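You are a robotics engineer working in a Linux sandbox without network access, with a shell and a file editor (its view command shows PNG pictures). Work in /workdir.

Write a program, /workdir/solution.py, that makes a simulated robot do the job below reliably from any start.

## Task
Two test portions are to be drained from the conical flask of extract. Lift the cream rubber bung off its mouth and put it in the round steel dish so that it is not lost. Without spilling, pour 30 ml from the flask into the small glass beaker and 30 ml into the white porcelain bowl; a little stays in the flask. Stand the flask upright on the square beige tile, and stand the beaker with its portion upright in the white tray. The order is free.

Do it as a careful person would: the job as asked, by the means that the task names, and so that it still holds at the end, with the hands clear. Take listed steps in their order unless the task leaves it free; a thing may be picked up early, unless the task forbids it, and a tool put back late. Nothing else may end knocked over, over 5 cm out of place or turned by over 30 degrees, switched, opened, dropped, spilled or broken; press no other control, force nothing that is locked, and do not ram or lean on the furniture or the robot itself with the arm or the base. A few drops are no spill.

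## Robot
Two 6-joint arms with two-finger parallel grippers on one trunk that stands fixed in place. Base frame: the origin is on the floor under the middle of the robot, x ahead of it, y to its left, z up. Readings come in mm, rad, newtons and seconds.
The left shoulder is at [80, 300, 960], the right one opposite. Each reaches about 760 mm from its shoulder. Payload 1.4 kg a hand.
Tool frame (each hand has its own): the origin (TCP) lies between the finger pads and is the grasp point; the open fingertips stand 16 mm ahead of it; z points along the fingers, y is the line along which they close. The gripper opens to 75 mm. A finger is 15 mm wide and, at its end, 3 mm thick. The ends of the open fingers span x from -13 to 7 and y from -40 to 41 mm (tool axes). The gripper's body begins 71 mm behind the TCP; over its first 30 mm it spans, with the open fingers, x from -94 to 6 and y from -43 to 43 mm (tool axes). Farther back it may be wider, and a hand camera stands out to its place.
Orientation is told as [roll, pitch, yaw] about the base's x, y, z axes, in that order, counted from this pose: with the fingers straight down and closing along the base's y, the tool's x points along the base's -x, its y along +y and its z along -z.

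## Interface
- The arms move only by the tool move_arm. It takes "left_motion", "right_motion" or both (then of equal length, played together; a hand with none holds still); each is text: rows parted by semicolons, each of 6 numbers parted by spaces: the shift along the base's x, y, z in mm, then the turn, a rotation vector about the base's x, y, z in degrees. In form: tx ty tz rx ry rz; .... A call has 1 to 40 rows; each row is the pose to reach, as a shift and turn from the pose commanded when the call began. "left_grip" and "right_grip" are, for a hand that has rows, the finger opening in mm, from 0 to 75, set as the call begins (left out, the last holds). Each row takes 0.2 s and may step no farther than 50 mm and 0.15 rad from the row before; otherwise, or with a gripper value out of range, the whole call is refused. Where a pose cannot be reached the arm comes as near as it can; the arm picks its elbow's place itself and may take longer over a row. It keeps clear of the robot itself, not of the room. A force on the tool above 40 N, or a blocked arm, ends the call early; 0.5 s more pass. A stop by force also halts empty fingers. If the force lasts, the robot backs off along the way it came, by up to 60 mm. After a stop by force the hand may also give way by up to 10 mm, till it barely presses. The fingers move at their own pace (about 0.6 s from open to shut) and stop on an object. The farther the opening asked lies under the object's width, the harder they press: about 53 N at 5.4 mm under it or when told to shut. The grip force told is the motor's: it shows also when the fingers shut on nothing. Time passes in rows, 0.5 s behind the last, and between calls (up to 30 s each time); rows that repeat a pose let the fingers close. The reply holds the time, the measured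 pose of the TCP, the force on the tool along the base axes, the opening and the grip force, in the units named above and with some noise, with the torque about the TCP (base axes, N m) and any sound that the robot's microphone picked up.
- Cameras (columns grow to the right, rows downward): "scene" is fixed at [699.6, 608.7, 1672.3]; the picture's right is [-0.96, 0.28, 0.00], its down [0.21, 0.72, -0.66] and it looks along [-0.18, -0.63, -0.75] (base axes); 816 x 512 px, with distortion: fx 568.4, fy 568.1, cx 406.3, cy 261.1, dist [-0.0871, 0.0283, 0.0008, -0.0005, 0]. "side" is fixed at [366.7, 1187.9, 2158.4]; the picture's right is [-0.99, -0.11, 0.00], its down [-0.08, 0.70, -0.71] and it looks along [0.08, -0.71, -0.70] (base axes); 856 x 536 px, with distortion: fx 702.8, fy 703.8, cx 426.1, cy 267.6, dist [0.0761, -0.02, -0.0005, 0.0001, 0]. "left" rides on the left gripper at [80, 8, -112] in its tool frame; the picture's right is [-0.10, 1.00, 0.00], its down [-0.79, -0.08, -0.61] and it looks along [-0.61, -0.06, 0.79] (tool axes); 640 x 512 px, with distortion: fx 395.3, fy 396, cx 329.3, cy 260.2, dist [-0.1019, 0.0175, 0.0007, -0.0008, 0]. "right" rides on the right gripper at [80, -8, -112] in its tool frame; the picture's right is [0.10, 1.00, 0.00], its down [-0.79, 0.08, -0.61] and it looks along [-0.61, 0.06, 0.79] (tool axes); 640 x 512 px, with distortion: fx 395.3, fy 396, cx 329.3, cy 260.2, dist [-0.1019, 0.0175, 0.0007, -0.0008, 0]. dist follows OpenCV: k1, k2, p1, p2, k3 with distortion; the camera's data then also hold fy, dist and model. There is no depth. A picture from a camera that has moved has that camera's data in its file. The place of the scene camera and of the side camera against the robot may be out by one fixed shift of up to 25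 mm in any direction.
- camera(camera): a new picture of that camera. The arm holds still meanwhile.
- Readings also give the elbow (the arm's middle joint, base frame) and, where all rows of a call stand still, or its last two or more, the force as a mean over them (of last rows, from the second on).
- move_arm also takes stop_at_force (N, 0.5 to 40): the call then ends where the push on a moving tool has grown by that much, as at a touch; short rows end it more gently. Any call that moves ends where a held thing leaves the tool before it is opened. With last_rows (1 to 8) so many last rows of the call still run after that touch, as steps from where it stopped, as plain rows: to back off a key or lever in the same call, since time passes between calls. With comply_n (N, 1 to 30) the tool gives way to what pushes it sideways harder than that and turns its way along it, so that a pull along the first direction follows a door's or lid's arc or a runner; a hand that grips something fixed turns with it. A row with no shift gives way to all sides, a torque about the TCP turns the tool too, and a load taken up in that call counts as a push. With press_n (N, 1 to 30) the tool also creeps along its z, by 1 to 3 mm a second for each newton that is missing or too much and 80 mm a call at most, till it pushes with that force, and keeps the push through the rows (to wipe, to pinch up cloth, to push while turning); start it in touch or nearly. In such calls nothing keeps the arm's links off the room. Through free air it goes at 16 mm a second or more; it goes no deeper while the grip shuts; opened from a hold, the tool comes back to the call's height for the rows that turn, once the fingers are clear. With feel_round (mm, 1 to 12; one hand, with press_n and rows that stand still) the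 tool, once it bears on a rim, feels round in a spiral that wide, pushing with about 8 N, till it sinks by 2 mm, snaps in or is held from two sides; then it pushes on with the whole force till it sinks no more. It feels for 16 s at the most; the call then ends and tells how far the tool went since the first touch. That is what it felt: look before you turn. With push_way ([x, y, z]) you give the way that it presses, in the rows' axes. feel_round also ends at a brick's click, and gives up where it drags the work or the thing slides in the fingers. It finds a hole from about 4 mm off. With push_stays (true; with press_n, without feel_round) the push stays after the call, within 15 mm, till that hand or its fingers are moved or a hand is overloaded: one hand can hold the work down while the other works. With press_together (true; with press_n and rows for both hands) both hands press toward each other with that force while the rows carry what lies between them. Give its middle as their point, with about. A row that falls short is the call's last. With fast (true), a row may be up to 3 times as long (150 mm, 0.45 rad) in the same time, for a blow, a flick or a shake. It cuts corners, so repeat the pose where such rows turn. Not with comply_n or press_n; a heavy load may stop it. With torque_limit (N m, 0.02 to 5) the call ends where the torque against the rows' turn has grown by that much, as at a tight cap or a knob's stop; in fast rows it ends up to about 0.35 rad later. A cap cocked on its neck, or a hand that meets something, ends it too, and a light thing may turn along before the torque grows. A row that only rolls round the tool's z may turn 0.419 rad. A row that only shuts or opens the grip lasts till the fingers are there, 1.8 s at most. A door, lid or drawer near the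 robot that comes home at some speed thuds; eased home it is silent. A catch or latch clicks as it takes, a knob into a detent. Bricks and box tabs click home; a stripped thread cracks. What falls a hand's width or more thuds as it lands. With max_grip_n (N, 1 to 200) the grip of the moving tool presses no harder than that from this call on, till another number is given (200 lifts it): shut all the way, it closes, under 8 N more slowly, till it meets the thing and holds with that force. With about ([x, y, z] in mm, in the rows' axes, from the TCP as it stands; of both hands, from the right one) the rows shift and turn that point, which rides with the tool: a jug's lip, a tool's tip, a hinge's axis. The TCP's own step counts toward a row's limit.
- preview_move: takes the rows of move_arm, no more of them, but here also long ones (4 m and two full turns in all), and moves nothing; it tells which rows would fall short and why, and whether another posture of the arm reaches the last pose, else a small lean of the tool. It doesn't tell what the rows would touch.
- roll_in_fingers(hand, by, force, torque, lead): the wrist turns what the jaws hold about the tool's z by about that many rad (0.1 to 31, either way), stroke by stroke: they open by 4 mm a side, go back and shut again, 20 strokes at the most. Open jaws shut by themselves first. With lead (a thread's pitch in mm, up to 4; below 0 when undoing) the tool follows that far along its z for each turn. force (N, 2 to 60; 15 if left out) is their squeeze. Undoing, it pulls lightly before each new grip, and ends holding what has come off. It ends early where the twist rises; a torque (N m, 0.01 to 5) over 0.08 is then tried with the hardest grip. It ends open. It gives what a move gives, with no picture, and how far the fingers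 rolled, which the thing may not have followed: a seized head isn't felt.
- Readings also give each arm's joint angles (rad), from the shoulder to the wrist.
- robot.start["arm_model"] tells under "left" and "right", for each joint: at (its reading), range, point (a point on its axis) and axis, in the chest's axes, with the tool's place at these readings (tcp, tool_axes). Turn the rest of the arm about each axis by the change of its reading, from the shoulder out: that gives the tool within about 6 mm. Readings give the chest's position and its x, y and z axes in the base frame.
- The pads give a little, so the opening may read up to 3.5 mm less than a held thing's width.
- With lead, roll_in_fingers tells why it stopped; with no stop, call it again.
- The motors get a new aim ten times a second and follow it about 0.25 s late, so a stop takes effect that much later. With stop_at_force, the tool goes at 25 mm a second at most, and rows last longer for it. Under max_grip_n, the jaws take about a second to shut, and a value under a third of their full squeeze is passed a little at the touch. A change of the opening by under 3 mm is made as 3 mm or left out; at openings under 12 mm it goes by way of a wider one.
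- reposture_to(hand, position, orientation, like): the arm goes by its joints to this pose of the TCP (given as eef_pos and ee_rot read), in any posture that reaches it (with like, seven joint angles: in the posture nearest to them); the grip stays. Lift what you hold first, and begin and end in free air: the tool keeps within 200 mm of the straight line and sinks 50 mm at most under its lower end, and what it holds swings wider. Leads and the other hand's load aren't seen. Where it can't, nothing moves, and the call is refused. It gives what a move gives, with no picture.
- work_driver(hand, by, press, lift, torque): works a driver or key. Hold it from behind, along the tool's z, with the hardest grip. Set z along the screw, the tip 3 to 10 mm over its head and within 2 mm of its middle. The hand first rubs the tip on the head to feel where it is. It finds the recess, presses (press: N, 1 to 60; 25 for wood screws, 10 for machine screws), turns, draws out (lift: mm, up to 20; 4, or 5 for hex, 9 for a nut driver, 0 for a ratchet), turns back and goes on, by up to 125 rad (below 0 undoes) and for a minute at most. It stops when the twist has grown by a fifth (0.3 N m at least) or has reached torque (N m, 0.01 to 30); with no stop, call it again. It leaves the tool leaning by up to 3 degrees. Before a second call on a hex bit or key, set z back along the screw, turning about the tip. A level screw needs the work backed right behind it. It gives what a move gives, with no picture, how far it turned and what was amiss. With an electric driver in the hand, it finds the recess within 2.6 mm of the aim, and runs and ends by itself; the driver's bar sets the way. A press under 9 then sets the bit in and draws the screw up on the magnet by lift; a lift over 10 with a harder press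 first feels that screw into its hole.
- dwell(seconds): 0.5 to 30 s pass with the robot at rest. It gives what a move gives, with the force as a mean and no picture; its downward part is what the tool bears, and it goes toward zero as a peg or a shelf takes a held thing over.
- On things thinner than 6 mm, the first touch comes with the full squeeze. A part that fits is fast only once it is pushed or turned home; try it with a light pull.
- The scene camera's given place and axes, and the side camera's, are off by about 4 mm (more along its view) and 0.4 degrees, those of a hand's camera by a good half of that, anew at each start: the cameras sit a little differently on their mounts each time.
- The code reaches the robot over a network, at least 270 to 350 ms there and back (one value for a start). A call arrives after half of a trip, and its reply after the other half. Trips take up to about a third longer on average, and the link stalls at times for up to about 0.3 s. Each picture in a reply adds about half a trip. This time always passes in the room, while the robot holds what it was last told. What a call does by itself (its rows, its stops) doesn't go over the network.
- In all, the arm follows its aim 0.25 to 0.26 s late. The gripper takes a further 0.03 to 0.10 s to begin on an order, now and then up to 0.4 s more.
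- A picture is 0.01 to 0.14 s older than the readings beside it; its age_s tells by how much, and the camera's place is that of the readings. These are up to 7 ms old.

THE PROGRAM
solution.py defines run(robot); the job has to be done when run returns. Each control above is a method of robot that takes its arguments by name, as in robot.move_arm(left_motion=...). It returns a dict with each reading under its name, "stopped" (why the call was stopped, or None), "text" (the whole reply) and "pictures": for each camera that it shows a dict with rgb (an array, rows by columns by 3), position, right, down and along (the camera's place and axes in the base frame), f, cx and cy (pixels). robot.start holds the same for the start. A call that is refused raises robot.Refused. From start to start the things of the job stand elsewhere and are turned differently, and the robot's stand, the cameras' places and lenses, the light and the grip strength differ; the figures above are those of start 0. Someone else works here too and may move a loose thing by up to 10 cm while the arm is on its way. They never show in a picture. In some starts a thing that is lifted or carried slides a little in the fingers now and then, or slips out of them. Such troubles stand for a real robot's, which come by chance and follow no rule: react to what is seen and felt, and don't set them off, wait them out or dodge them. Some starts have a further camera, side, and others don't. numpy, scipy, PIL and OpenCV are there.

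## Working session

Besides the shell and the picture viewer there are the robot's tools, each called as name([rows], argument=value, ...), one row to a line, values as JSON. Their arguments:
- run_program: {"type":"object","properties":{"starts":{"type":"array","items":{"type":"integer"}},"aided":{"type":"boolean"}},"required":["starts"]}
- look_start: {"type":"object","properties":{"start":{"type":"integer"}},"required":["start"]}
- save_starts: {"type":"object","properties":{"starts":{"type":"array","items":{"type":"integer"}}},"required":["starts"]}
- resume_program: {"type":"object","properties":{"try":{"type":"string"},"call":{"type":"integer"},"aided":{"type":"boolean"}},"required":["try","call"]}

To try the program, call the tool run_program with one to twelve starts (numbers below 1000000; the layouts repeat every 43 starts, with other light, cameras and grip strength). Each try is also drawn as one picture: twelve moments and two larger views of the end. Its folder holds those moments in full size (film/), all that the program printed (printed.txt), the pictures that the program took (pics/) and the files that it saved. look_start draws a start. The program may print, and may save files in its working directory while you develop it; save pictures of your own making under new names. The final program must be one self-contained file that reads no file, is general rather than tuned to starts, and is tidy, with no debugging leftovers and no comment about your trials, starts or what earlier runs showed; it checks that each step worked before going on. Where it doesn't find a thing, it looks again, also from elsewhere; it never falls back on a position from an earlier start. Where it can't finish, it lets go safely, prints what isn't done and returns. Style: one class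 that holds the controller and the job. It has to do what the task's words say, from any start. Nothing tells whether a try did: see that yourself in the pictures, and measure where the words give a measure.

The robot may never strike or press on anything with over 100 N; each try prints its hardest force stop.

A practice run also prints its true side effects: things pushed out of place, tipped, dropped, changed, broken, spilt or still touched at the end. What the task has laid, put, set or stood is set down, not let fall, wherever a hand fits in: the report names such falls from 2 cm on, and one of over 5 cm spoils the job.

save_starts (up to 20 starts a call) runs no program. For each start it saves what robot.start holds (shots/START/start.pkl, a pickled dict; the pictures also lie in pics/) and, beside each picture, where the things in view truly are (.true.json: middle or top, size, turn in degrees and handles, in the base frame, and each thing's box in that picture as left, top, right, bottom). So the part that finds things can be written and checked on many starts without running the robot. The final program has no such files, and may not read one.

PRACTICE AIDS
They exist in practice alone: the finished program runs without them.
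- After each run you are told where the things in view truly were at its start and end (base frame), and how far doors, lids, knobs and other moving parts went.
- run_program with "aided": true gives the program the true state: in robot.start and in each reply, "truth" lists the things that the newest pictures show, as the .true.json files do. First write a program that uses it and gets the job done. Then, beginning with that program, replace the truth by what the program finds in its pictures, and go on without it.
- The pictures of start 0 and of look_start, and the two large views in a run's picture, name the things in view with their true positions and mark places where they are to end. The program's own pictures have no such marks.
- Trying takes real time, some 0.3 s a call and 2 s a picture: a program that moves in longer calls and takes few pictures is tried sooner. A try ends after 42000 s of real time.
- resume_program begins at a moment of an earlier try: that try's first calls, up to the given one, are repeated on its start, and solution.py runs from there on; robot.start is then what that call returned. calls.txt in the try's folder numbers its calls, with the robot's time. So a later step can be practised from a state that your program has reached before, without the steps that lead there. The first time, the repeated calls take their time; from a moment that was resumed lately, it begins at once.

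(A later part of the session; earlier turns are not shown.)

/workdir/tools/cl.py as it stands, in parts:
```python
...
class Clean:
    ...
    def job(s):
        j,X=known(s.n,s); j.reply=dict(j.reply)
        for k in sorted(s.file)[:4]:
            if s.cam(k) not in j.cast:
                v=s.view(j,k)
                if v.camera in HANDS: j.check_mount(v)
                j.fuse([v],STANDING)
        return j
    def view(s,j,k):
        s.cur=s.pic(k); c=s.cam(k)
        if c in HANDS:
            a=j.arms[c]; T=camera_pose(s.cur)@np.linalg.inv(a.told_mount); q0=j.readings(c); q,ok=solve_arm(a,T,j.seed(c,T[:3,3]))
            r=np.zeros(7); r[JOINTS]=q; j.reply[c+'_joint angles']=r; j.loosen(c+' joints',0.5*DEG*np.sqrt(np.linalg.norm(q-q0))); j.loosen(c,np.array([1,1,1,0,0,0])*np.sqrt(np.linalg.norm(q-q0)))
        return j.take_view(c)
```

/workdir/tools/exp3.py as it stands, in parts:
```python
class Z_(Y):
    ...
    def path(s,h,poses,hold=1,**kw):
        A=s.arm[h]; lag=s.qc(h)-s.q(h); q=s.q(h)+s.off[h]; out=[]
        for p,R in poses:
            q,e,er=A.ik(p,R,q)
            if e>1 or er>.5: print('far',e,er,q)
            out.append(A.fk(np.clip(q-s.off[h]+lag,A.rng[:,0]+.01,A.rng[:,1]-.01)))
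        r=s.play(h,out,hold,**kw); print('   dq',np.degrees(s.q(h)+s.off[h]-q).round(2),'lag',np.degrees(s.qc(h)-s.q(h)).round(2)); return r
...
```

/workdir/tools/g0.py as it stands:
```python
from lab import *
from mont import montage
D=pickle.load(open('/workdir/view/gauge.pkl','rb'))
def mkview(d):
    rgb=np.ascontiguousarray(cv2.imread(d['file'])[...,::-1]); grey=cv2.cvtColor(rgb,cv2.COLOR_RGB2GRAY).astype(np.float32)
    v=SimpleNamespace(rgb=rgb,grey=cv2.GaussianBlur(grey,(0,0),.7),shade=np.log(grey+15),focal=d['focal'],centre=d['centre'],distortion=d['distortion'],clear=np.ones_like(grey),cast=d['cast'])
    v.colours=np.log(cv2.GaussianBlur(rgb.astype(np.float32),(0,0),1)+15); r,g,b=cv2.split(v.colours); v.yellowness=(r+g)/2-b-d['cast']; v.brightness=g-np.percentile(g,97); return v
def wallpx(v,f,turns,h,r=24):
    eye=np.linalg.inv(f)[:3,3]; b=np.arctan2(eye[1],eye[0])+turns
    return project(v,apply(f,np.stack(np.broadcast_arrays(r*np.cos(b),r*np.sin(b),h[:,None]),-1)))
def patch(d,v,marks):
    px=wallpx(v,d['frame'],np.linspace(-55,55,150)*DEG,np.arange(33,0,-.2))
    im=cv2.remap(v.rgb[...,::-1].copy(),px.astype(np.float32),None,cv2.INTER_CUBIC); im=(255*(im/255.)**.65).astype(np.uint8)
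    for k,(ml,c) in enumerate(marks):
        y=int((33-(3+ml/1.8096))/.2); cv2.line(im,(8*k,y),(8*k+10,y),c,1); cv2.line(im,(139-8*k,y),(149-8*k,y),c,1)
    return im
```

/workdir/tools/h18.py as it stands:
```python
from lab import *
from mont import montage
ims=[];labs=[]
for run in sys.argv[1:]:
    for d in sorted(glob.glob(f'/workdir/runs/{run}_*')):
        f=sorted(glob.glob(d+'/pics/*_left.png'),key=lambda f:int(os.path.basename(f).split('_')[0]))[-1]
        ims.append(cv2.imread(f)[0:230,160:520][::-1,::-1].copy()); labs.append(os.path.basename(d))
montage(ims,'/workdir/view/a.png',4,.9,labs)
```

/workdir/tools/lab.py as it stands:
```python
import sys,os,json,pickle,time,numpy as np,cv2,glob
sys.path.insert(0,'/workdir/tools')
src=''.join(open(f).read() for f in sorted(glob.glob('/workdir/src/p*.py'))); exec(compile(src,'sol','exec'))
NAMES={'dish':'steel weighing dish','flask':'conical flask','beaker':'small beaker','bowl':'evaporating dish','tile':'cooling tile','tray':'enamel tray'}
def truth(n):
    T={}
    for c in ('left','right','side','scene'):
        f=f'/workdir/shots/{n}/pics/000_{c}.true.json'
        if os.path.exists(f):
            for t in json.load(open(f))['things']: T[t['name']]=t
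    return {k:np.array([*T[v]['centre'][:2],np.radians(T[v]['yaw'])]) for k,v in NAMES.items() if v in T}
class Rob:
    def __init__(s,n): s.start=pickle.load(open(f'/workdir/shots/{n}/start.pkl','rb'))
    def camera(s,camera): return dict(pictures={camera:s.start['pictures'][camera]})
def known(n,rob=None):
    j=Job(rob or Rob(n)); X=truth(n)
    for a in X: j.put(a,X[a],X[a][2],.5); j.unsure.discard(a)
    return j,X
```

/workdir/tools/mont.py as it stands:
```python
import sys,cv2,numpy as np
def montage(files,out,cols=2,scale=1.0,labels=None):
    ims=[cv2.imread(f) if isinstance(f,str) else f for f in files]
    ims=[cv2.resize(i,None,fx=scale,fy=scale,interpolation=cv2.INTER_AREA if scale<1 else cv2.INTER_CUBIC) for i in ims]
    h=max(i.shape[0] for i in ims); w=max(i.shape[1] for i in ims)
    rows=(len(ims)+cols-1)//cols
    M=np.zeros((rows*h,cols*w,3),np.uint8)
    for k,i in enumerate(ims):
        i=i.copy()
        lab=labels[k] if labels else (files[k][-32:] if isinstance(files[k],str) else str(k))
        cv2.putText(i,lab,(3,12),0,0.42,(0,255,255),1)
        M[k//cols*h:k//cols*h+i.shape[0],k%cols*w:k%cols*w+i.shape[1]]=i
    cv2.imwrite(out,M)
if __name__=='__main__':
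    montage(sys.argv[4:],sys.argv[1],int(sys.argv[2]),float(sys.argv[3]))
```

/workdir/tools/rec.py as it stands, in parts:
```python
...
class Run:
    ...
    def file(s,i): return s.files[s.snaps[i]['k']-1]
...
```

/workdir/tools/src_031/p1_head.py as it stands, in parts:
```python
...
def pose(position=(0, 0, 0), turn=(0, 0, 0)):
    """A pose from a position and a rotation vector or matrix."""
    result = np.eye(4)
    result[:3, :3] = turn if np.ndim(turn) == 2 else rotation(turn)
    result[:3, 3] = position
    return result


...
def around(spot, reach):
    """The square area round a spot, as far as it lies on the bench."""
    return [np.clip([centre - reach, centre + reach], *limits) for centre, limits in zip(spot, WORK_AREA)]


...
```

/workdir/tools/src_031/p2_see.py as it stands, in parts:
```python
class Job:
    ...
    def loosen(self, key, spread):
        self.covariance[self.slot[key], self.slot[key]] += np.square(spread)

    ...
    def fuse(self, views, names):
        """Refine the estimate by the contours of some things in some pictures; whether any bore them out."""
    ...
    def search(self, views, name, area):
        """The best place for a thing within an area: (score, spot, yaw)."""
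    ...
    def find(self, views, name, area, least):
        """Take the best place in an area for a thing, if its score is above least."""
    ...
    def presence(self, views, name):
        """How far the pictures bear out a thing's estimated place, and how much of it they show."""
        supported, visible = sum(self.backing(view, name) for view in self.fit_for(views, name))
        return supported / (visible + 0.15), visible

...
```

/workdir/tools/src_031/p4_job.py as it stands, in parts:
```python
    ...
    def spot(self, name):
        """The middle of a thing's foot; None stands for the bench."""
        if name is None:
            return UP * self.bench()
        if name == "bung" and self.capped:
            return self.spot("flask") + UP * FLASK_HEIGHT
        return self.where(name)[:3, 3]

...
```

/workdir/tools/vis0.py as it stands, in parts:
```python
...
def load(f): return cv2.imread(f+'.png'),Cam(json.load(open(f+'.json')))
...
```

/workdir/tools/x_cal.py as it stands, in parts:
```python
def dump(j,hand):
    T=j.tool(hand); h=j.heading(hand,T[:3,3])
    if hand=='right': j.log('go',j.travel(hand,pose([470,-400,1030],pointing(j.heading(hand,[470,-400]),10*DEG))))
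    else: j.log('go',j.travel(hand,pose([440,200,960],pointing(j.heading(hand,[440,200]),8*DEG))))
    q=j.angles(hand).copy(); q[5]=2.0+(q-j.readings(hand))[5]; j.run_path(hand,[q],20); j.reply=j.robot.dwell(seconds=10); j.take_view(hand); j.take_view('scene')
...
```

```bash
cd /workdir/tools; export OMP_NUM_THREADS=1 OPENBLAS_NUM_THREADS=1; grep -n "def around" -A5 ../src/p1_head.py; python - <<'E'
from lab import *
A={}
for n in range(43):
    for k,v in truth(n).items(): A.setdefault(k,[]).append(v[:2])
for k,v in A.items(): v=np.array(v); print(k,v.min(0),v.max(0),np.sort(v[:,0])[:5])
E
cat > c10.py <<'E'
from cl import *
rows=[]
for n in map(int,sys.argv[2:]):
    c=Clean('031',n); j=c.job(); j.capped=False; del j.anchor['flask']
    ks=sorted(c.file); groups=[]
    for k in ks:
        if c.cam(k)=='scene': groups.append([k])
        elif groups and groups[-1][-1]==k-1: groups[-1].append(k)
    for grp in groups:
        if c.rests and grp[0]>c.rests[0]: j.portions['beaker']=30
        if c.rests and grp[0]>c.rests[-1]: j.portions['bowl']=30; j.anchor.pop('beaker',None)
        V={k:c.view(j,k) for k in grp[::-1]}; views=[V[k] for k in grp]
        st=list(j.anchor)
        for a in st: j.loosen(a,[.5,.5,0,0,0,0])
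        for cam in j.fixed: j.loosen(cam,[0.3]*3+[3e-4]*3)
        for v in views: j.fuse([v],st)
        for a in st:
            p,vis=j.presence(views,a)
            if a in('tray','tile') and p>.55: continue
            if vis>.4 and p<.55:
                b=j.spot(a)
                if j.find(views,a,around(j.spot(a),125),max(p+.25,.45)):
                    for v in views: j.fuse([v],[a])
                    print(n,grp[0],'MOVED',a,b.round(),j.spot(a).round(),'%.2f'%p,np.round(j.presence(views,a),2),flush=True); p,vis=j.presence(views,a)
            if a in('tray','tile'): continue
            j.anchor['bung']=pose([*j.spot(a)[:2],0]); s,spot,_=j.search(views,a,around(j.spot(a),125)); del j.anchor['bung']
            rows.append((n,grp[0],a,p,vis,s,*spot,len(views)))
pickle.dump(rows,open(f'/workdir/view/false{sys.argv[1]}.pkl','wb'))
E
(timeout 560 python c10.py a 5523 27804 12928 68874 44852 43849 > /tmp/a.txt 2>&1 &  timeout 560 python c10.py b 25292 43764 83218 20661 66135 1650 > /tmp/b.txt 2>&1; wait); cat /tmp/a.txt /tmp/b.txt
```

```text
568:def around(spot, reach):
569-    """The square area round a spot, as far as it lies on the bench."""
570-    return [np.clip([centre - reach, centre + reach], *limits) for centre, limits in zip(spot, WORK_AREA)]
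571-
572-
573-def footprint_distance(name, frame, spots):
dish [ 475. -328.] [566. -14.] [475. 476. 477. 481. 481.]
flask [608. -82.] [805. 136.] [608. 645. 652. 660. 663.]
beaker [482. -32.] [693. 289.] [482. 482. 486. 486. 490.]
bowl [ 480. -146.] [639. 179.] [480. 480. 483. 484. 485.]
tile [ 626. -309.] [792. -41.] [626. 644. 655. 662. 668.]
tray [528. 135.] [748. 390.] [528. 556. 558. 565. 568.]
43849 227 MOVED dish [ 478. -295.  789.] [ 556. -290.  789.] 0.24 [0.51 0.22]
20661 226 MOVED dish [ 531. -265.  788.] [ 501. -273.  789.] 0.13 [0.47 1.81]
```

```bash
cd /workdir/tools; python - <<'E'
import pickle,numpy as np
R=pickle.load(open('../view/falsea.pkl','rb'))+pickle.load(open('../view/falseb.pkl','rb'))
for a in('bowl','dish','beaker'):
    r=[x for x in R if x[2]==a and x[4]>.4]
    p=np.array([x[3] for x in r]); s=np.array([x[5] for x in r])
    print(a,len(r),'true',np.percentile(p,[0,1,3,10,25,50,75,90]).round(2),'false',np.percentile(s,[50,75,90,97,99,100]).round(2))
    for x in sorted(r,key=lambda x:x[3]-x[5])[:7]: print('   ',x[0],x[1],np.round(x[3:],2))
    print('  top false'); 
    for x in sorted(r,key=lambda x:-x[5])[:4]: print('   ',x[0],x[1],np.round(x[3:],2))
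E
grep -n "def evidence" -A42 ../src/p1_head.py; grep -n "^def contour(" -A62 ../src/p1_head.py; grep -n "^def tints" -A22 ../src/p1_head.py
```

```text
bowl 451 true [0.23 0.39 0.51 0.63 0.69 0.87 0.93 0.95] false [0.19 0.26 0.34 0.42 0.44 0.54]
    20661 143 [ 2.6000e-01  1.6400e+00  4.6000e-01  4.4725e+02 -8.5790e+01  4.0000e+00]
    5523 133 [ 2.9000e-01  1.8900e+00  2.9000e-01  4.2925e+02 -1.8426e+02  4.0000e+00]
    68874 133 [2.3000e-01 8.1000e-01 1.6000e-01 4.3000e+02 2.3547e+02 4.0000e+00]
    12928 221 [ 5.300e-01  2.200e+00  3.800e-01  4.510e+02 -3.809e+01  4.000e+00]
    20661 176 [ 4.9000e-01  1.4600e+00  3.2000e-01  4.6375e+02 -2.0322e+02  4.0000e+00]
    25292 140 [ 4.0000e-01  1.9500e+00  2.3000e-01  4.3675e+02 -1.1921e+02  4.0000e+00]
    20661 161 [ 3.9000e-01  3.0000e+00  2.2000e-01  4.2850e+02 -2.2196e+02  4.0000e+00]
  top false
    43849 30 [   0.75    0.44    0.54  428.5  -154.9     3.  ]
    12928 258 [   0.69    1.41    0.47  454.75 -125.03    3.  ]
    20661 143 [ 2.6000e-01  1.6400e+00  4.6000e-01  4.4725e+02 -8.5790e+01  4.0000e+00]
    1650 12 [  0.87   1.     0.45 442.    18.76   3.  ]
dish 426 true [0.03 0.09 0.19 0.38 0.5  0.63 0.71 0.76] false [0.25 0.3  0.37 0.44 0.49 0.51]
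    1650 123 [3.000e-02 1.720e+00 4.300e-01 4.435e+02 1.582e+01 3.000e+00]
    20661 176 [ 5.000e-02  8.000e-01  3.700e-01  5.875e+02 -2.684e+02  4.000e+00]
    43849 185 [ 8.0000e-02  6.4000e-01  3.9000e-01  5.6275e+02 -3.0436e+02  4.0000e+00]
    43849 83 [ 5.0000e-02  1.7000e+00  3.5000e-01  5.7625e+02 -3.0475e+02  3.0000e+00]
    1650 131 [ 1.200e-01  3.980e+00  3.700e-01  5.920e+02 -5.998e+01  4.000e+00]
    1650 127 [ 1.2000e-01  3.9800e+00  3.7000e-01  5.9275e+02 -5.6910e+01  4.0000e+00]
    20661 171 [ 1.4000e-01  1.6900e+00  3.7000e-01  6.0625e+02 -2.5336e+02  4.0000e+00]
  top false
    43849 280 [ 3.2000e-01  2.0000e+00  5.1000e-01  4.6973e+02 -2.6089e+02  3.0000e+00]
    43849 254 [ 3.2000e-01  2.0000e+00  5.1000e-01  4.6329e+02 -1.9301e+02  3.0000e+00]
    43849 123 [ 2.900e-01  1.240e+00  5.000e-01  5.590e+02 -2.847e+02  4.000e+00]
    27804 236 [ 6.0000e-01  1.1800e+00  4.9000e-01  5.3125e+02 -1.1877e+02  3.0000e+00]
beaker 343 true [0.33 0.45 0.49 0.54 0.63 0.71 0.77 0.82] false [0.08 0.12 0.17 0.23 0.4  0.52]
    43849 24 [ 5.300e-01  5.700e-01  5.200e-01  5.570e+02 -2.083e+01  3.000e+00]
    43849 30 [ 5.100e-01  7.100e-01  4.200e-01  5.566e+02 -2.582e+01  3.000e+00]
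    68874 175 [3.300e-01 1.890e+00 1.600e-01 4.720e+02 2.424e+02 4.000e+00]
    68874 170 [4.5000e-01 1.2700e+00 2.2000e-01 4.6975e+02 2.4966e+02 4.0000e+00]
    43764 20 [  0.77   1.02   0.51 487.75  20.74   3.  ]
    44852 61 [4.9000e-01 1.6000e+00 2.1000e-01 6.8164e+02 1.0069e+02 3.0000e+00]
    66135 128 [4.400e-01 3.000e+00 1.500e-01 5.515e+02 2.680e+01 4.000e+00]
  top false
    43849 24 [ 5.300e-01  5.700e-01  5.200e-01  5.570e+02 -2.083e+01  3.000e+00]
    43764 20 [  0.77   1.02   0.51 487.75  20.74   3.  ]
    43764 16 [7.8000e-01 1.1700e+00 4.4000e-01 4.9375e+02 2.0880e+01 3.0000e+00]
    43849 30 [ 5.100e-01  7.100e-01  4.200e-01  5.566e+02 -2.582e+01  3.000e+00]
445:def evidence(view, points, normals, kinds, slack):
446-    """How well a picture bears out each of many placings of a contour, allowing slack mm of error.
447-
448-    Gives the supported share and the visible share of the contour. The support counts only as far
449-    as the edges and each of the tints agree.
450-    """
451-    scale = view.focal[0] / max(np.median(points[..., 2]), 60)
452-    shade = cv2.GaussianBlur(view.shade, (0, 0), np.clip(0.5 * slack * scale, 0.5, 5))
453-    pixels = project(view, points)
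454-    reach = normals * np.clip((slack + 1.5) * scale, 1.8, 30)
455-    inner, middle, outer = (sample(shade, pixels + k * reach) for k in (-1, 0, 1))
456-    step = (inner - outer) / 0.5
457-    line = (middle - np.maximum(inner, outer)) / 0.2
458-    response = np.where(kinds == STEP, step, np.where(kinds == LINE, line, np.maximum(np.abs(step), line)))
459-    response = np.clip(response, -0.2, 1)
460-    for kind in set(kinds[kinds >= WHITE]):
461-        response[:, kinds == kind] = sample(view.tints[kind - WHITE], pixels[:, kinds == kind])
462-    visible = sample(view.clear, pixels) * (points[..., 2] > 40)
463-    groups = np.array([np.maximum(kinds, EDGE) == kind for kind in set(np.maximum(kinds, EDGE))], float).T
464-    whole = (response * visible).sum(-1) / (visible.sum(-1) + 1e-6)
465-    weakest = (((response * visible) @ groups + whole[:, None]) / (visible @ groups + 1)).min(-1)
466-    return (whole + weakest) / 2 * visible.mean(-1), visible.mean(-1)
467-
468-
469-def edge_offsets(view, points, normals, kinds, reach):
470-    """For each contour point, how far along its normal the picture has the contour; nan for none."""
471-    pixels = project(view, points)
472-    steps = np.arange(-reach, reach + 0.01, 0.5)
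473-    tangents = np.c_[normals[:, 1], -normals[:, 0]]
474-
475-    def profile(extra):
476-        spots = pixels[:, None] + normals[:, None] * (steps + np.reshape(extra, (-1, 1)))[..., None]
477-        return sum(sample(view.grey, spots + k * tangents[:, None]) for k in (-1.2, 0, 1.2)) / 3
478-
479-    width = np.clip(1.8 * view.focal[0] / np.maximum(points[:, 2], 40), 1.5, 6)
480-    inner, outer = profile(-width), profile(width)
481-    line = profile(0) - (inner + outer) / 2 - np.abs(inner - outer) / 4
482-    step = profile(-0.8) - profile(0.8)
483-    response = np.where(kinds[:, None] == LINE, line, np.where(kinds[:, None] == STEP, step, np.abs(step)))
484-    before, peak, after = response[:, :-2], response[:, 1:-1], response[:, 2:]
485-    merit = ((peak >= before) & (peak > after) & (peak > 4)) * np.sqrt(np.abs(peak))
486-    merit *= np.exp(-(steps[1:-1] / reach) ** 2)
487-    best = np.arange(len(points)), merit.argmax(1)
352:def contour(name, eye, capped=False, filled=False, support=None):
353-    """The contours and tints that a thing shows to an eye, both in the thing's own frame."""
354-    if name == "tray":
355-        return np.vstack([rectangle(HALF_SIDES[name], 21, 22, STEP, 10), rectangle((108, 68), 12, 10, WHITE, 4),
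356-                          rectangle((152, 112), 10, 30, DARK, 3)])
357-    if name == "tile":
358-        rows = rectangle(HALF_SIDES[name], 12, 6, STEP, 10)
359-        rows[facing(rows, eye) > 0, 2] = 0.8
360-        return np.vstack([rows, rectangle((60, 60), 12, 10, BEIGE, 5)])
361-    if name == "bowl":
362-        return np.vstack([ring(41.9, 32.5, STEP), ring(34, 32, WHITE, 20)])
363-    if name == "dish":
364-        return np.vstack([ring(42, 33.8, STEP), ring(39.5, 34, STEEL, 16), ring(22, 34, STEEL, 12),
365-                          ring(54, 22, DARK, 12)])
366-    if name == "bung" and support is None:
367-        return blob(UP * 15, eye, [(19, STEP), (7, PALE), (32, DARK)])
368-    if name == "bung" and support == "dish":
369-        return np.vstack([ring(15.8, BUNG_HEIGHT, STEP, 24), ring(8, BUNG_HEIGHT, PALE, 4)])
370-    if name == "bung":
371-        top, foot = ring(15.8, BUNG_HEIGHT, EDGE, 20), ring(18.8, 0, EDGE, 16)
372-        return np.vstack([top[(facing(top, eye) < 0) == (eye[2] > BUNG_HEIGHT)], foot[facing(foot, eye) > 0],
373-                          flanks((18.6, 3), (16.2, 23), eye, EDGE, 6), blob(UP * 13, eye, [(10, PALE)])])
374-    if name == "beaker" and support == "tray":
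375-        sides = flanks((25.8, 6), (25.8, 60), eye, STEP, 12) * [1, 1, 1, -1, -1, -1, 1]
376-        return np.vstack([sides, ring(27, 70.9, EDGE, 12)])
377-    if name == "beaker":
378-        rim, sides = ring(26.3, 70.9, LINE, 28), flanks((25.8, 10), (25.8, 62), eye, EDGE, 7)
379-        base, foot, extract = ring(22.5, 1.5, LINE, 32), ring(24.5, 0.5, EDGE, 48), ring(24, 8, YELLOW, 28)
380-        if not filled:
381-            return np.vstack([rim, base, sides] if np.hypot(*eye[:2]) < 170 else [rim, base])
382-        if support in HANDS:
383-            return np.vstack([rim[::2], sides, foot[facing(foot, eye) > 0.3]])
384-        return np.vstack([rim, sides, base[facing(base, eye) > 0.3], extract[facing(extract, eye) > 0.6]])
385-    base, extract = ring(36.9, 1.8, LINE), ring(37, 8, AMBER, 36)
386-    parts = [base[facing(base, eye) > 0.3], flanks((37.5, 22), (21.5, 90), eye, EDGE, 5 if filled else 10)]
387-    if filled:
388-        parts.append(extract[facing(extract, eye) > -0.1])
389-    if not capped:
390-        return np.vstack(parts + [ring(18.3, 136.8, LINE, 24)])
391-    top = ring(15.8, 164, EDGE, 20)
392-    skyline = (facing(top, eye) < 0) == (eye[2] > 164)
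393-    return np.vstack(parts + [top[skyline], flanks((18.6, 142), (16.3, 161), eye, EDGE, 5), ring(9, 154, WHITE, 10)])
394-
395-
396-def finger_contour(opening):
397-    """The edges of both dark fingers, in the tool's frame."""
398-    rows = []
399-    for side in (1, -1):
400-        for edge in FINGER_EDGES:
401-            corners = (edge + [0, opening / 2, 0]) * [1, side, 1]
402-            for start, end in zip(corners, corners[1:]):
403-                count = int(np.linalg.norm(end - start) / 4) + 1
404-                points = np.linspace(start, end, count + 2)[1:-1]
405-                rows.append(np.c_[points, np.tile([*(side * (start - end) / 30), STEP], (count, 1))])
406-    return np.vstack(rows)
407-
408-
409-def tints(brightness, yellowness):
410-    """For each pixel, how well it has each tint, from the log of its share of white and its colour."""
411-    bright, yellow = (brightness + 0.75) / 0.25, (yellowness - 0.075) / 0.03
412-    maps = [np.minimum(bright, 1 - yellow), np.minimum(bright, yellow),
413-            np.minimum((-0.5 - brightness) / 0.25, (yellowness - 0.05) / 0.06), (yellowness - 0.03) / 0.05,
414-            np.minimum.reduce([(brightness + 1.4) / 0.25, (-0.2 - brightness) / 0.2, -yellow]),
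409:def tints(brightness, yellowness):
410-    """For each pixel, how well it has each tint, from the log of its share of white and its colour."""
411-    bright, yellow = (brightness + 0.75) / 0.25, (yellowness - 0.075) / 0.03
412-    maps = [np.minimum(bright, 1 - yellow), np.minimum(bright, yellow),
413-            np.minimum((-0.5 - brightness) / 0.25, (yellowness - 0.05) / 0.06), (yellowness - 0.03) / 0.05,
414-            np.minimum.reduce([(brightness + 1.4) / 0.25, (-0.2 - brightness) / 0.2, -yellow]),
415-            (-0.9 - brightness) / 0.3, np.minimum((brightness + 1.3) / 0.3, 2 - yellow)]
416-    return [np.clip(tint, -0.5, 1) for tint in maps]
417-
418-
419-def project(view, points):
420-    """Pixels of points that are given in the camera's frame."""
421-    depth = np.maximum(points[..., 2], 1e-3)
422-    x, y = np.clip(points[..., 0] / depth, -3, 3), np.clip(points[..., 1] / depth, -3, 3)
423-    k1, k2, p1, p2 = view.distortion[:4]
424-    square = np.minimum(x * x + y * y, 1.5)
425-    radial = 1 + square * (k1 + k2 * square)
426-    return np.stack([(x * radial + 2 * p1 * x * y + p2 * (square + 2 * x * x)) * view.focal[0] + view.centre[0],
427-                     (y * radial + 2 * p2 * x * y + p1 * (square + 2 * y * y)) * view.focal[1] + view.centre[1]], -1)
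428-
429-
430-def sample(image, pixels):
431-    """Values of an image at pixels; zero outside."""
```

```bash
cd /workdir; cat > tools/h22.py <<'E'
import glob,os,json,re,sys
for run in sys.argv[1:]:
  for d in sorted(glob.glob(f'/workdir/runs/{run}_*')):
    calls=[l.split() for l in open(d+'/calls.txt') if l.split() and l.split()[0].isdigit()]
    F=sorted(glob.glob(d+'/pics/*.png'),key=lambda f:int(os.path.basename(f).split('_')[0])); F=[f for f in F if not os.path.basename(f).startswith('000_')]
    C=[int(c[0]) for c in calls if c[3]=='camera']; file=dict(zip(C,F))
    s=''.join({'scene':'S','side':'','left':'l','right':'r'}[file[int(c[0])].split('_')[-1][:-4]] if c[3]=='camera' else {'move_arm':'.','dwell':'d'}[c[3]] for c in calls)
    s=s.replace('Slr','B').replace('Sl','L').replace('Sr','R').replace('dlll','g')
    s=re.sub(r'\.{3,}',lambda m:str(len(m.group())),s)
    print(d.split('start')[-1].rjust(5),calls[-1][1].rjust(6),s)
E
python tools/h22.py 029 031; cd tools; python h18.py 031
```

```text
10613  701.5 ..B..B..BB.L.L.L.L6L.B.L7L.B.L.L.L.L5L.B.L5L.B.L.L.L.L3L.B.L6L..R.R.R.R5R.B.R7R.R.R.R.R6R.B.B.B.B.g.g.g.g..g..B.B.B.B.g.g.g.g.g.g..g..B.R7R..L.L.L.L6L.B.L5L.
13192  390.7 ..B.R.R.R.R5R.B.R8R.R.R.R.R4R.B.B.B.B.g.g.g..g..B.B.B.B.g.g.g.g.g..g..B.R5R..L.L.L.L3L.B.L5L.
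13519  434.5 ..B.R.R.R.R4R.B.R8R.R.R.R.R5B.R.R.R.R6R.B.B.B.B.g.g.g.g..g..B.B.B.B.g.g.g..g..B.R7R..L.L.L.L6L.B.L5L.
14957  389.0 ..B.R.R.R.R6R.B.R7R.R.R.R.R4R.B.B.B.B.g.g.g.g..g..B.B.B.B.g.g.g.g.g..g..B.R6R..L.L.L.L6L.B.L5L.
20583  404.6 ..B.R.R.R.R3R.B.R6R.R.R.R.R3R.B.B.B.B.g.g.g.g..g..B.B.B.B.g.g.g.g.g..g..B.R5R..L.L.L.L6L.B.L5L.
24494  406.6 ..B.R.R.R.R4R.B.R8R.R.R.R.R4R.B.B.B.B.g.g.g.g.g..g..B.B.B.B.g.g.g.g.g.g..g..B.R5R..L.L.L.L3L.B.L7L.
27499  398.4 ..B.R.R.R.R3R.B.R6R.R.R.R.R4R.B.B.B.B.g.g.g.g..g..B.B.B.B.g.g.g.g.g..g..B.R5R..L.L.L.L3L.B.L6L.
38793  414.6 ..B.R.R.R.R3R.B.R8R.R.R.R.R3R.B.B.B.B.g.g.g.g.g..g..B.B.B.B.g.g.g.g.g.g..g..B.R5R..L.L.L.L6L.B.L6L.
50021  591.0 ..B.L.L.L.L5B.L.L.L.L5B.L.L.L.L5L.B.L6L..R.R.R.R5B.R.R.R.R6R.B.B.B.B.g.g.g.g.g..g..B.B.R5R.R.R.R.R3R.B.B.B.B.g.g.g.g.g..g..B.R7R..L.L.L.L3L.B.L5L.
60220  379.5 ..B.R.R.R.R3R.B.R6R.R.R.R.R3R.B.B.B.B.g.g.g.g..g..B.B.B.B.g.g.g.g.g..g..B.R7R..L.L.L.L3L.B.L6L.
68796  379.7 ..B.R.R.R.R4R.B.R7R.R.R.R.R3R.B.B.B.B.g.g.g.g.g..g..B.B.B.B.g.g.g.g..g..B.R5R..L.L.L.L3L.B.L3L.
68854  469.1 ..BB.L.L.L.L3L.B.L6L..R.R.R.R5R.B.R6R.R.R.R.R5R.B.B.B.B.g.g.g.g.g.g..g..B.B.B.B.g.g.g.g..g..B.R7R..L.L.L.L3L.B.L6L.
12928  501.3 ..B.B.L.L.L.L6L.B.L5L..R.R.R.R5B.R.R.R.R6R.B.R6R.R.R.R.R6R.B.B.B.B.g.g.g.g.g.g..g..B.B.B.B.g.g.g.g..g..B.R5R..L.L.L.L3L.B.L7L.
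 1650  237.7 ..BB.R.R.R.R5R.B.R5R..R.R.R.R4R.B.R6R.R.R.R.R6R4R.BB
20661  475.1 ..B.R.R.R.R6R.B.R8R.R.R.R.R4R.B.B.B.B.g.g.g.g.g..g..B.B.B.B4B.B.B.B.B.B.g.g.g.g.g..g..B.R5R..L.L.L.L4L.B.L5L.
25292  381.4 ..B.R.R.R.R5R.B.R7R.R.R.R.R3R.B.B.B.B.g.g.g.g.g..g..B.B.B.B.g.g.g.g..g..B.R5R..L.L.L.L6L.B.L5L.
27804  565.6 ..BB.R.R.R.R5B.R.R.R.R3R4R.R.R.R..R.R.R.R6R.B.R8R.R.R.R.R6R.B.B.B.B.g.g.g.g.g..g..B.B.B.B.g.g..gR.B.B.g..gR.B.B.g..g..B.R6R..L.L.L.L4L.B.L6L.
43764  464.7 ..BB.L.L.L.L6L.B.L6L..R.R.R.R4R.B.R8R.R.R.R.R4R.B.B.B.B.g.g.g.g..g..B.B.B.B.g.g.g.g..g..B.R4R..L.L.L.L3L.B.L6L.
43849  465.5 ..BB.L.L.L.L3L.B.L6L..R.R.R.R6R.B.R8R.R.R.R.R6R.B.B.B.B.g.g.g.g.g..g..B.B.B.B.g.g.g.g..g..B.R7R..L.L.L.L6L.B.L5L.
44852  373.5 ..B.R.R.R.R4R.B.R6R.R.R.R.R3R.B.B.B.B.g.g.g.g..g..B.B.B.B.g.g.g.g.g..g..B.R6R..L.L.L.L5L.B.L6L.
 5523  368.7 ..B.R.R.R.R3R.B.R6R.R.R.R.R4R.B.B.B.B.g.g.g.g..g..B.B.B.B.g.g.g.g.g..g..B.R5R..L.L.L.L3L.B.L4L.
66135  376.4 ..B.R.R.R.R6R.B.R8R.R.R.R.R4R.B.B.B.B.g.g.g.g.g..g..B.B.B.B.g.g.g.g..g..B.R5R..L.L.L.L3L.B.L6L.
68874  466.8 ..B.L.L.L.L3L.B.L6L.B.L.L.L.L3L.B.L5L..R.R.R.R6R.B.B.B.B.g.g.g.g..g..B.B.B.B.g.g.g.g.g..g..B.R5R..L.L.L.L3L.B.L7L.
83218  507.8 ..BB.L.L.L.L6L.B.L5L..R.R.R.R6R.B.R6R.R.R.R.R6R.B.B.B.B.g.g.g.g.g..g..B.B.B.B.g.g.g.g.g..g..B.R7R..L.L.L.L6L.B.L5L.
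```

View /workdir/view/a.png

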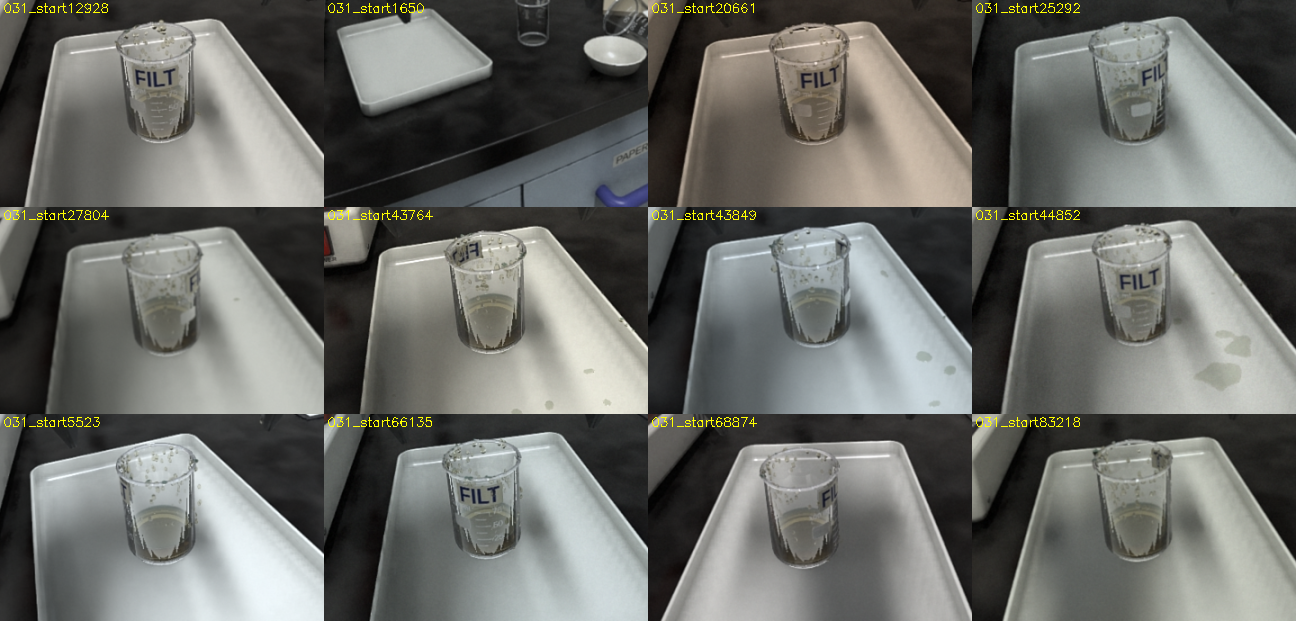

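```bash
cd /workdir/tools; export OMP_NUM_THREADS=1 OPENBLAS_NUM_THREADS=1; cat c6.py h17.py h3.py; timeout 500 python c6.py 031
```

```text
from cl import *
run=sys.argv[1]; D=[]
for d in sorted(glob.glob(f'/workdir/runs/{run}_*')):
    n=int(d.split('start')[1]); R=Clean(run,n); j=R.job(); last=None; groups=[]
    for r in R.rests:
        p=np.array(R.pic(r+1)['position'])
        if last is None or np.linalg.norm(p-last)>3: groups.append([])
        groups[-1].append(r); last=p
    T={int(c[0]):float(c[1]) for c in R.calls}
    for g in groups:
        v=R.view(j,g[-1]+1); j.portions['beaker']=30; j.fuse([v],['tray','tile','bowl','dish'])
        if j.presence([v],'beaker')[0]<.3 and g is groups[0]: j.unsure.add('flask'); print(n,'refind',j.find([v],'beaker',WORK_AREA,.3))
        j.fuse([v],['beaker'])
        ves=min(('beaker','bowl'),key=lambda x:np.linalg.norm(project(v,apply(j.relative(v,x),UP*17))-[340,125]))
        e=np.linalg.inv(j.relative(v,ves))[:3,3]-UP*17
        print(n,ves,'d%d e%d'%(np.linalg.norm(e),np.degrees(np.arcsin(e[2]/np.linalg.norm(e)))),end=': ')
        for r in g:
            rest=R.calls[r-3][3]=='move_arm' and R.calls[r-2][3]=='move_arm'; print('R'*rest,end='')
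            for k in (r+1,r+2,r+3):
                v=R.view(j,k); fr=j.relative(v,ves); f=fitted(v,contour(ves,np.linalg.inv(fr)[:3,3],filled=True),fr); x=volume(ves,(beaker_level if ves=='beaker' else bowl_level)(v,f))
                D.append(dict(name=f'{run}_start{n}',ves=ves,rest=rest,tag='%d %d'%(k,r),file=R.file[k],frame=f,prior=fr,cast=j.cast['left'],focal=v.focal,centre=v.centre,distortion=v.distortion,old=x)); print('%.0f'%x,end=' ')
            print('|',end=' ')
        print()
pickle.dump(D,open(f'/workdir/view/gauge{run}.pkl','wb'))
from g0 import *
D=pickle.load(open('/workdir/view/gauge%s.pkl'%sys.argv[1],'rb'))
ims=[];labs=[]
for w in sorted({d['name'] for d in D}):
    d=[d for d in D if d['name']==w and d['ves']=='beaker'][-1]; R=np.linalg.norm(d['frame'][:3,3]); n=int(110*350/R)
    v=mkview(d); p=project(v,apply(d['frame'],UP*32)); im=v.rgb[...,::-1].copy(); S=320/n
    im=cv2.resize(cv2.getRectSubPix(im,(n,n),(float(p[0]),float(p[1]))),(320,320),interpolation=cv2.INTER_CUBIC); im=(255*(im/255.)**.6).astype(np.uint8)
    for q in wallpx(v,d['frame'],np.linspace(-80,80,9)*DEG,np.array([0,beaker_level(v,d['frame']),72]),24.5).reshape(-1,2): cv2.circle(im,tuple(((q-p+n/2)*S-.5).round().astype(int)),1,(0,255,0),-1)
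    ims.append(im[::-1,::-1].copy()); labs.append('%s %.1f'%(w[9:],d['old']))
montage(ims,'/workdir/view/a.png',4,1,labs)
from g0 import *
D=pickle.load(open('/workdir/view/gauge%s.pkl'%sys.argv[1],'rb'))
ims=[];labs=[]
for w in sys.argv[2:]:
    for d in [d for d in D if d['name']==sys.argv[1]+'_start'+w and d['ves']=='bowl'][-9:-2]:
        v=mkview(d); p=project(v,apply(d['frame'],UP*25)); im=v.rgb[...,::-1].copy()
        ims.append(cv2.getRectSubPix(im,(124,124),(float(p[0]),float(p[1])))[::-1,::-1].copy()); labs.append('%s %.0f'%(d['tag'][-5:],d['old']))
montage(ims,'/workdir/view/a.png',7,1.5,labs)
12928 beaker d376 e38: 0 0 0 | 18 17 18 | 25 24 24 | 30 29 29 | 27 27 27 | 33 33 34 | R33 33 33 | 
12928 bowl d319 e41: 11 0 10 | 12 13 12 | 21 22 22 | 29 28 27 | R30 30 29 | 
20661 beaker d415 e37: 0 0 0 | 19 20 20 | 25 26 26 | 29 29 29 | 31 31 32 | R32 32 32 | 
20661 bowl d350 e29: 0 0 0 | 0 4 2 | 11 12 17 | 21 23 23 | 28 27 28 | R28 27 27 | 
25292 beaker d346 e37: 0 0 15 | 20 21 23 | 25 26 26 | 29 29 29 | 31 32 32 | R31 31 31 | 
25292 bowl d344 e47: 10 10 10 | 18 18 17 | 28 26 26 | 31 33 31 | R31 32 32 | 
27804 beaker d378 e37: 0 0 0 | 20 21 19 | 28 28 29 | 29 29 29 | 31 31 31 | R31 31 31 | 
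27804 bowl d378 e47: 17 18 16 | 35 29 26 | R26 25 26 | 28 29 27 | R25 25 26 | 29 27 29 | R28 28 28 | 
43764 beaker d347 e33: 17 14 14 | 22 21 22 | 27 25 27 | 30 30 30 | R28 28 28 | 
43764 bowl d349 e41: 0 0 0 | 7 6 9 | 19 17 16 | 31 27 26 | R27 28 28 | 
43849 beaker d357 e37: 0 0 0 | 0 15 16 | 23 25 25 | 29 29 29 | 31 31 32 | R31 31 31 | 
43849 bowl d386 e47: 0 0 13 | 17 17 17 | 23 25 22 | 31 32 33 | R30 30 30 | 
44852 beaker d355 e37: 0 0 0 | 16 20 17 | 22 29 23 | 30 29 30 | R29 29 29 | 
44852 bowl d321 e47: 0 0 0 | 9 7 7 | 18 20 19 | 29 27 25 | 30 30 29 | R30 30 30 | 
5523 beaker d347 e37: 0 16 0 | 18 19 19 | 25 25 25 | 30 30 31 | R29 29 29 | 
5523 bowl d346 e47: 0 5 6 | 10 12 11 | 16 19 18 | 23 21 25 | 31 30 32 | R31 31 31 | 
66135 beaker d350 e37: 0 0 0 | 17 20 19 | 25 25 26 | 24 25 25 | 31 31 31 | R29 29 29 | 
66135 bowl d318 e47: 4 8 2 | 11 11 11 | 22 22 24 | 27 29 32 | R30 31 30 | 
68874 beaker d295 e38: 0 0 15 | 21 21 22 | 29 28 29 | 32 32 33 | R31 31 31 | 
68874 bowl d325 e47: 0 0 0 | 20 4 2 | 8 9 9 | 16 17 18 | 26 29 28 | R30 31 30 | 
83218 beaker d382 e37: 0 0 0 | 21 21 20 | 25 25 23 | 27 27 28 | 30 30 30 | R29 29 28 | 
83218 bowl d322 e41: 9 10 11 | 16 16 17 | 27 25 25 | 29 26 27 | 32 32 37 | R33 33 33 | 
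```

```bash
cd /workdir/tools; export OMP_NUM_THREADS=1 OPENBLAS_NUM_THREADS=1; cat > h23.py <<'E'
from g0 import *
D=pickle.load(open('/workdir/view/gauge%s.pkl'%sys.argv[1],'rb'))
ims=[];labs=[]
for w in sys.argv[2:]:
    for d in [d for d in D if d['name']==sys.argv[1]+'_start'+w][::3]:
        im=cv2.imread(d['file'])[0:300,110:570][::-1,::-1]; im=(255*(im/255.)**.65).astype(np.uint8)
        ims.append(im.copy()); labs.append('%s %s %.0f'%(d['ves'],d['tag'],d['old']))
montage(ims,'/workdir/view/a.png',3,.95,labs)
E
python h23.py 031 44852
```

```text
(no output)
```

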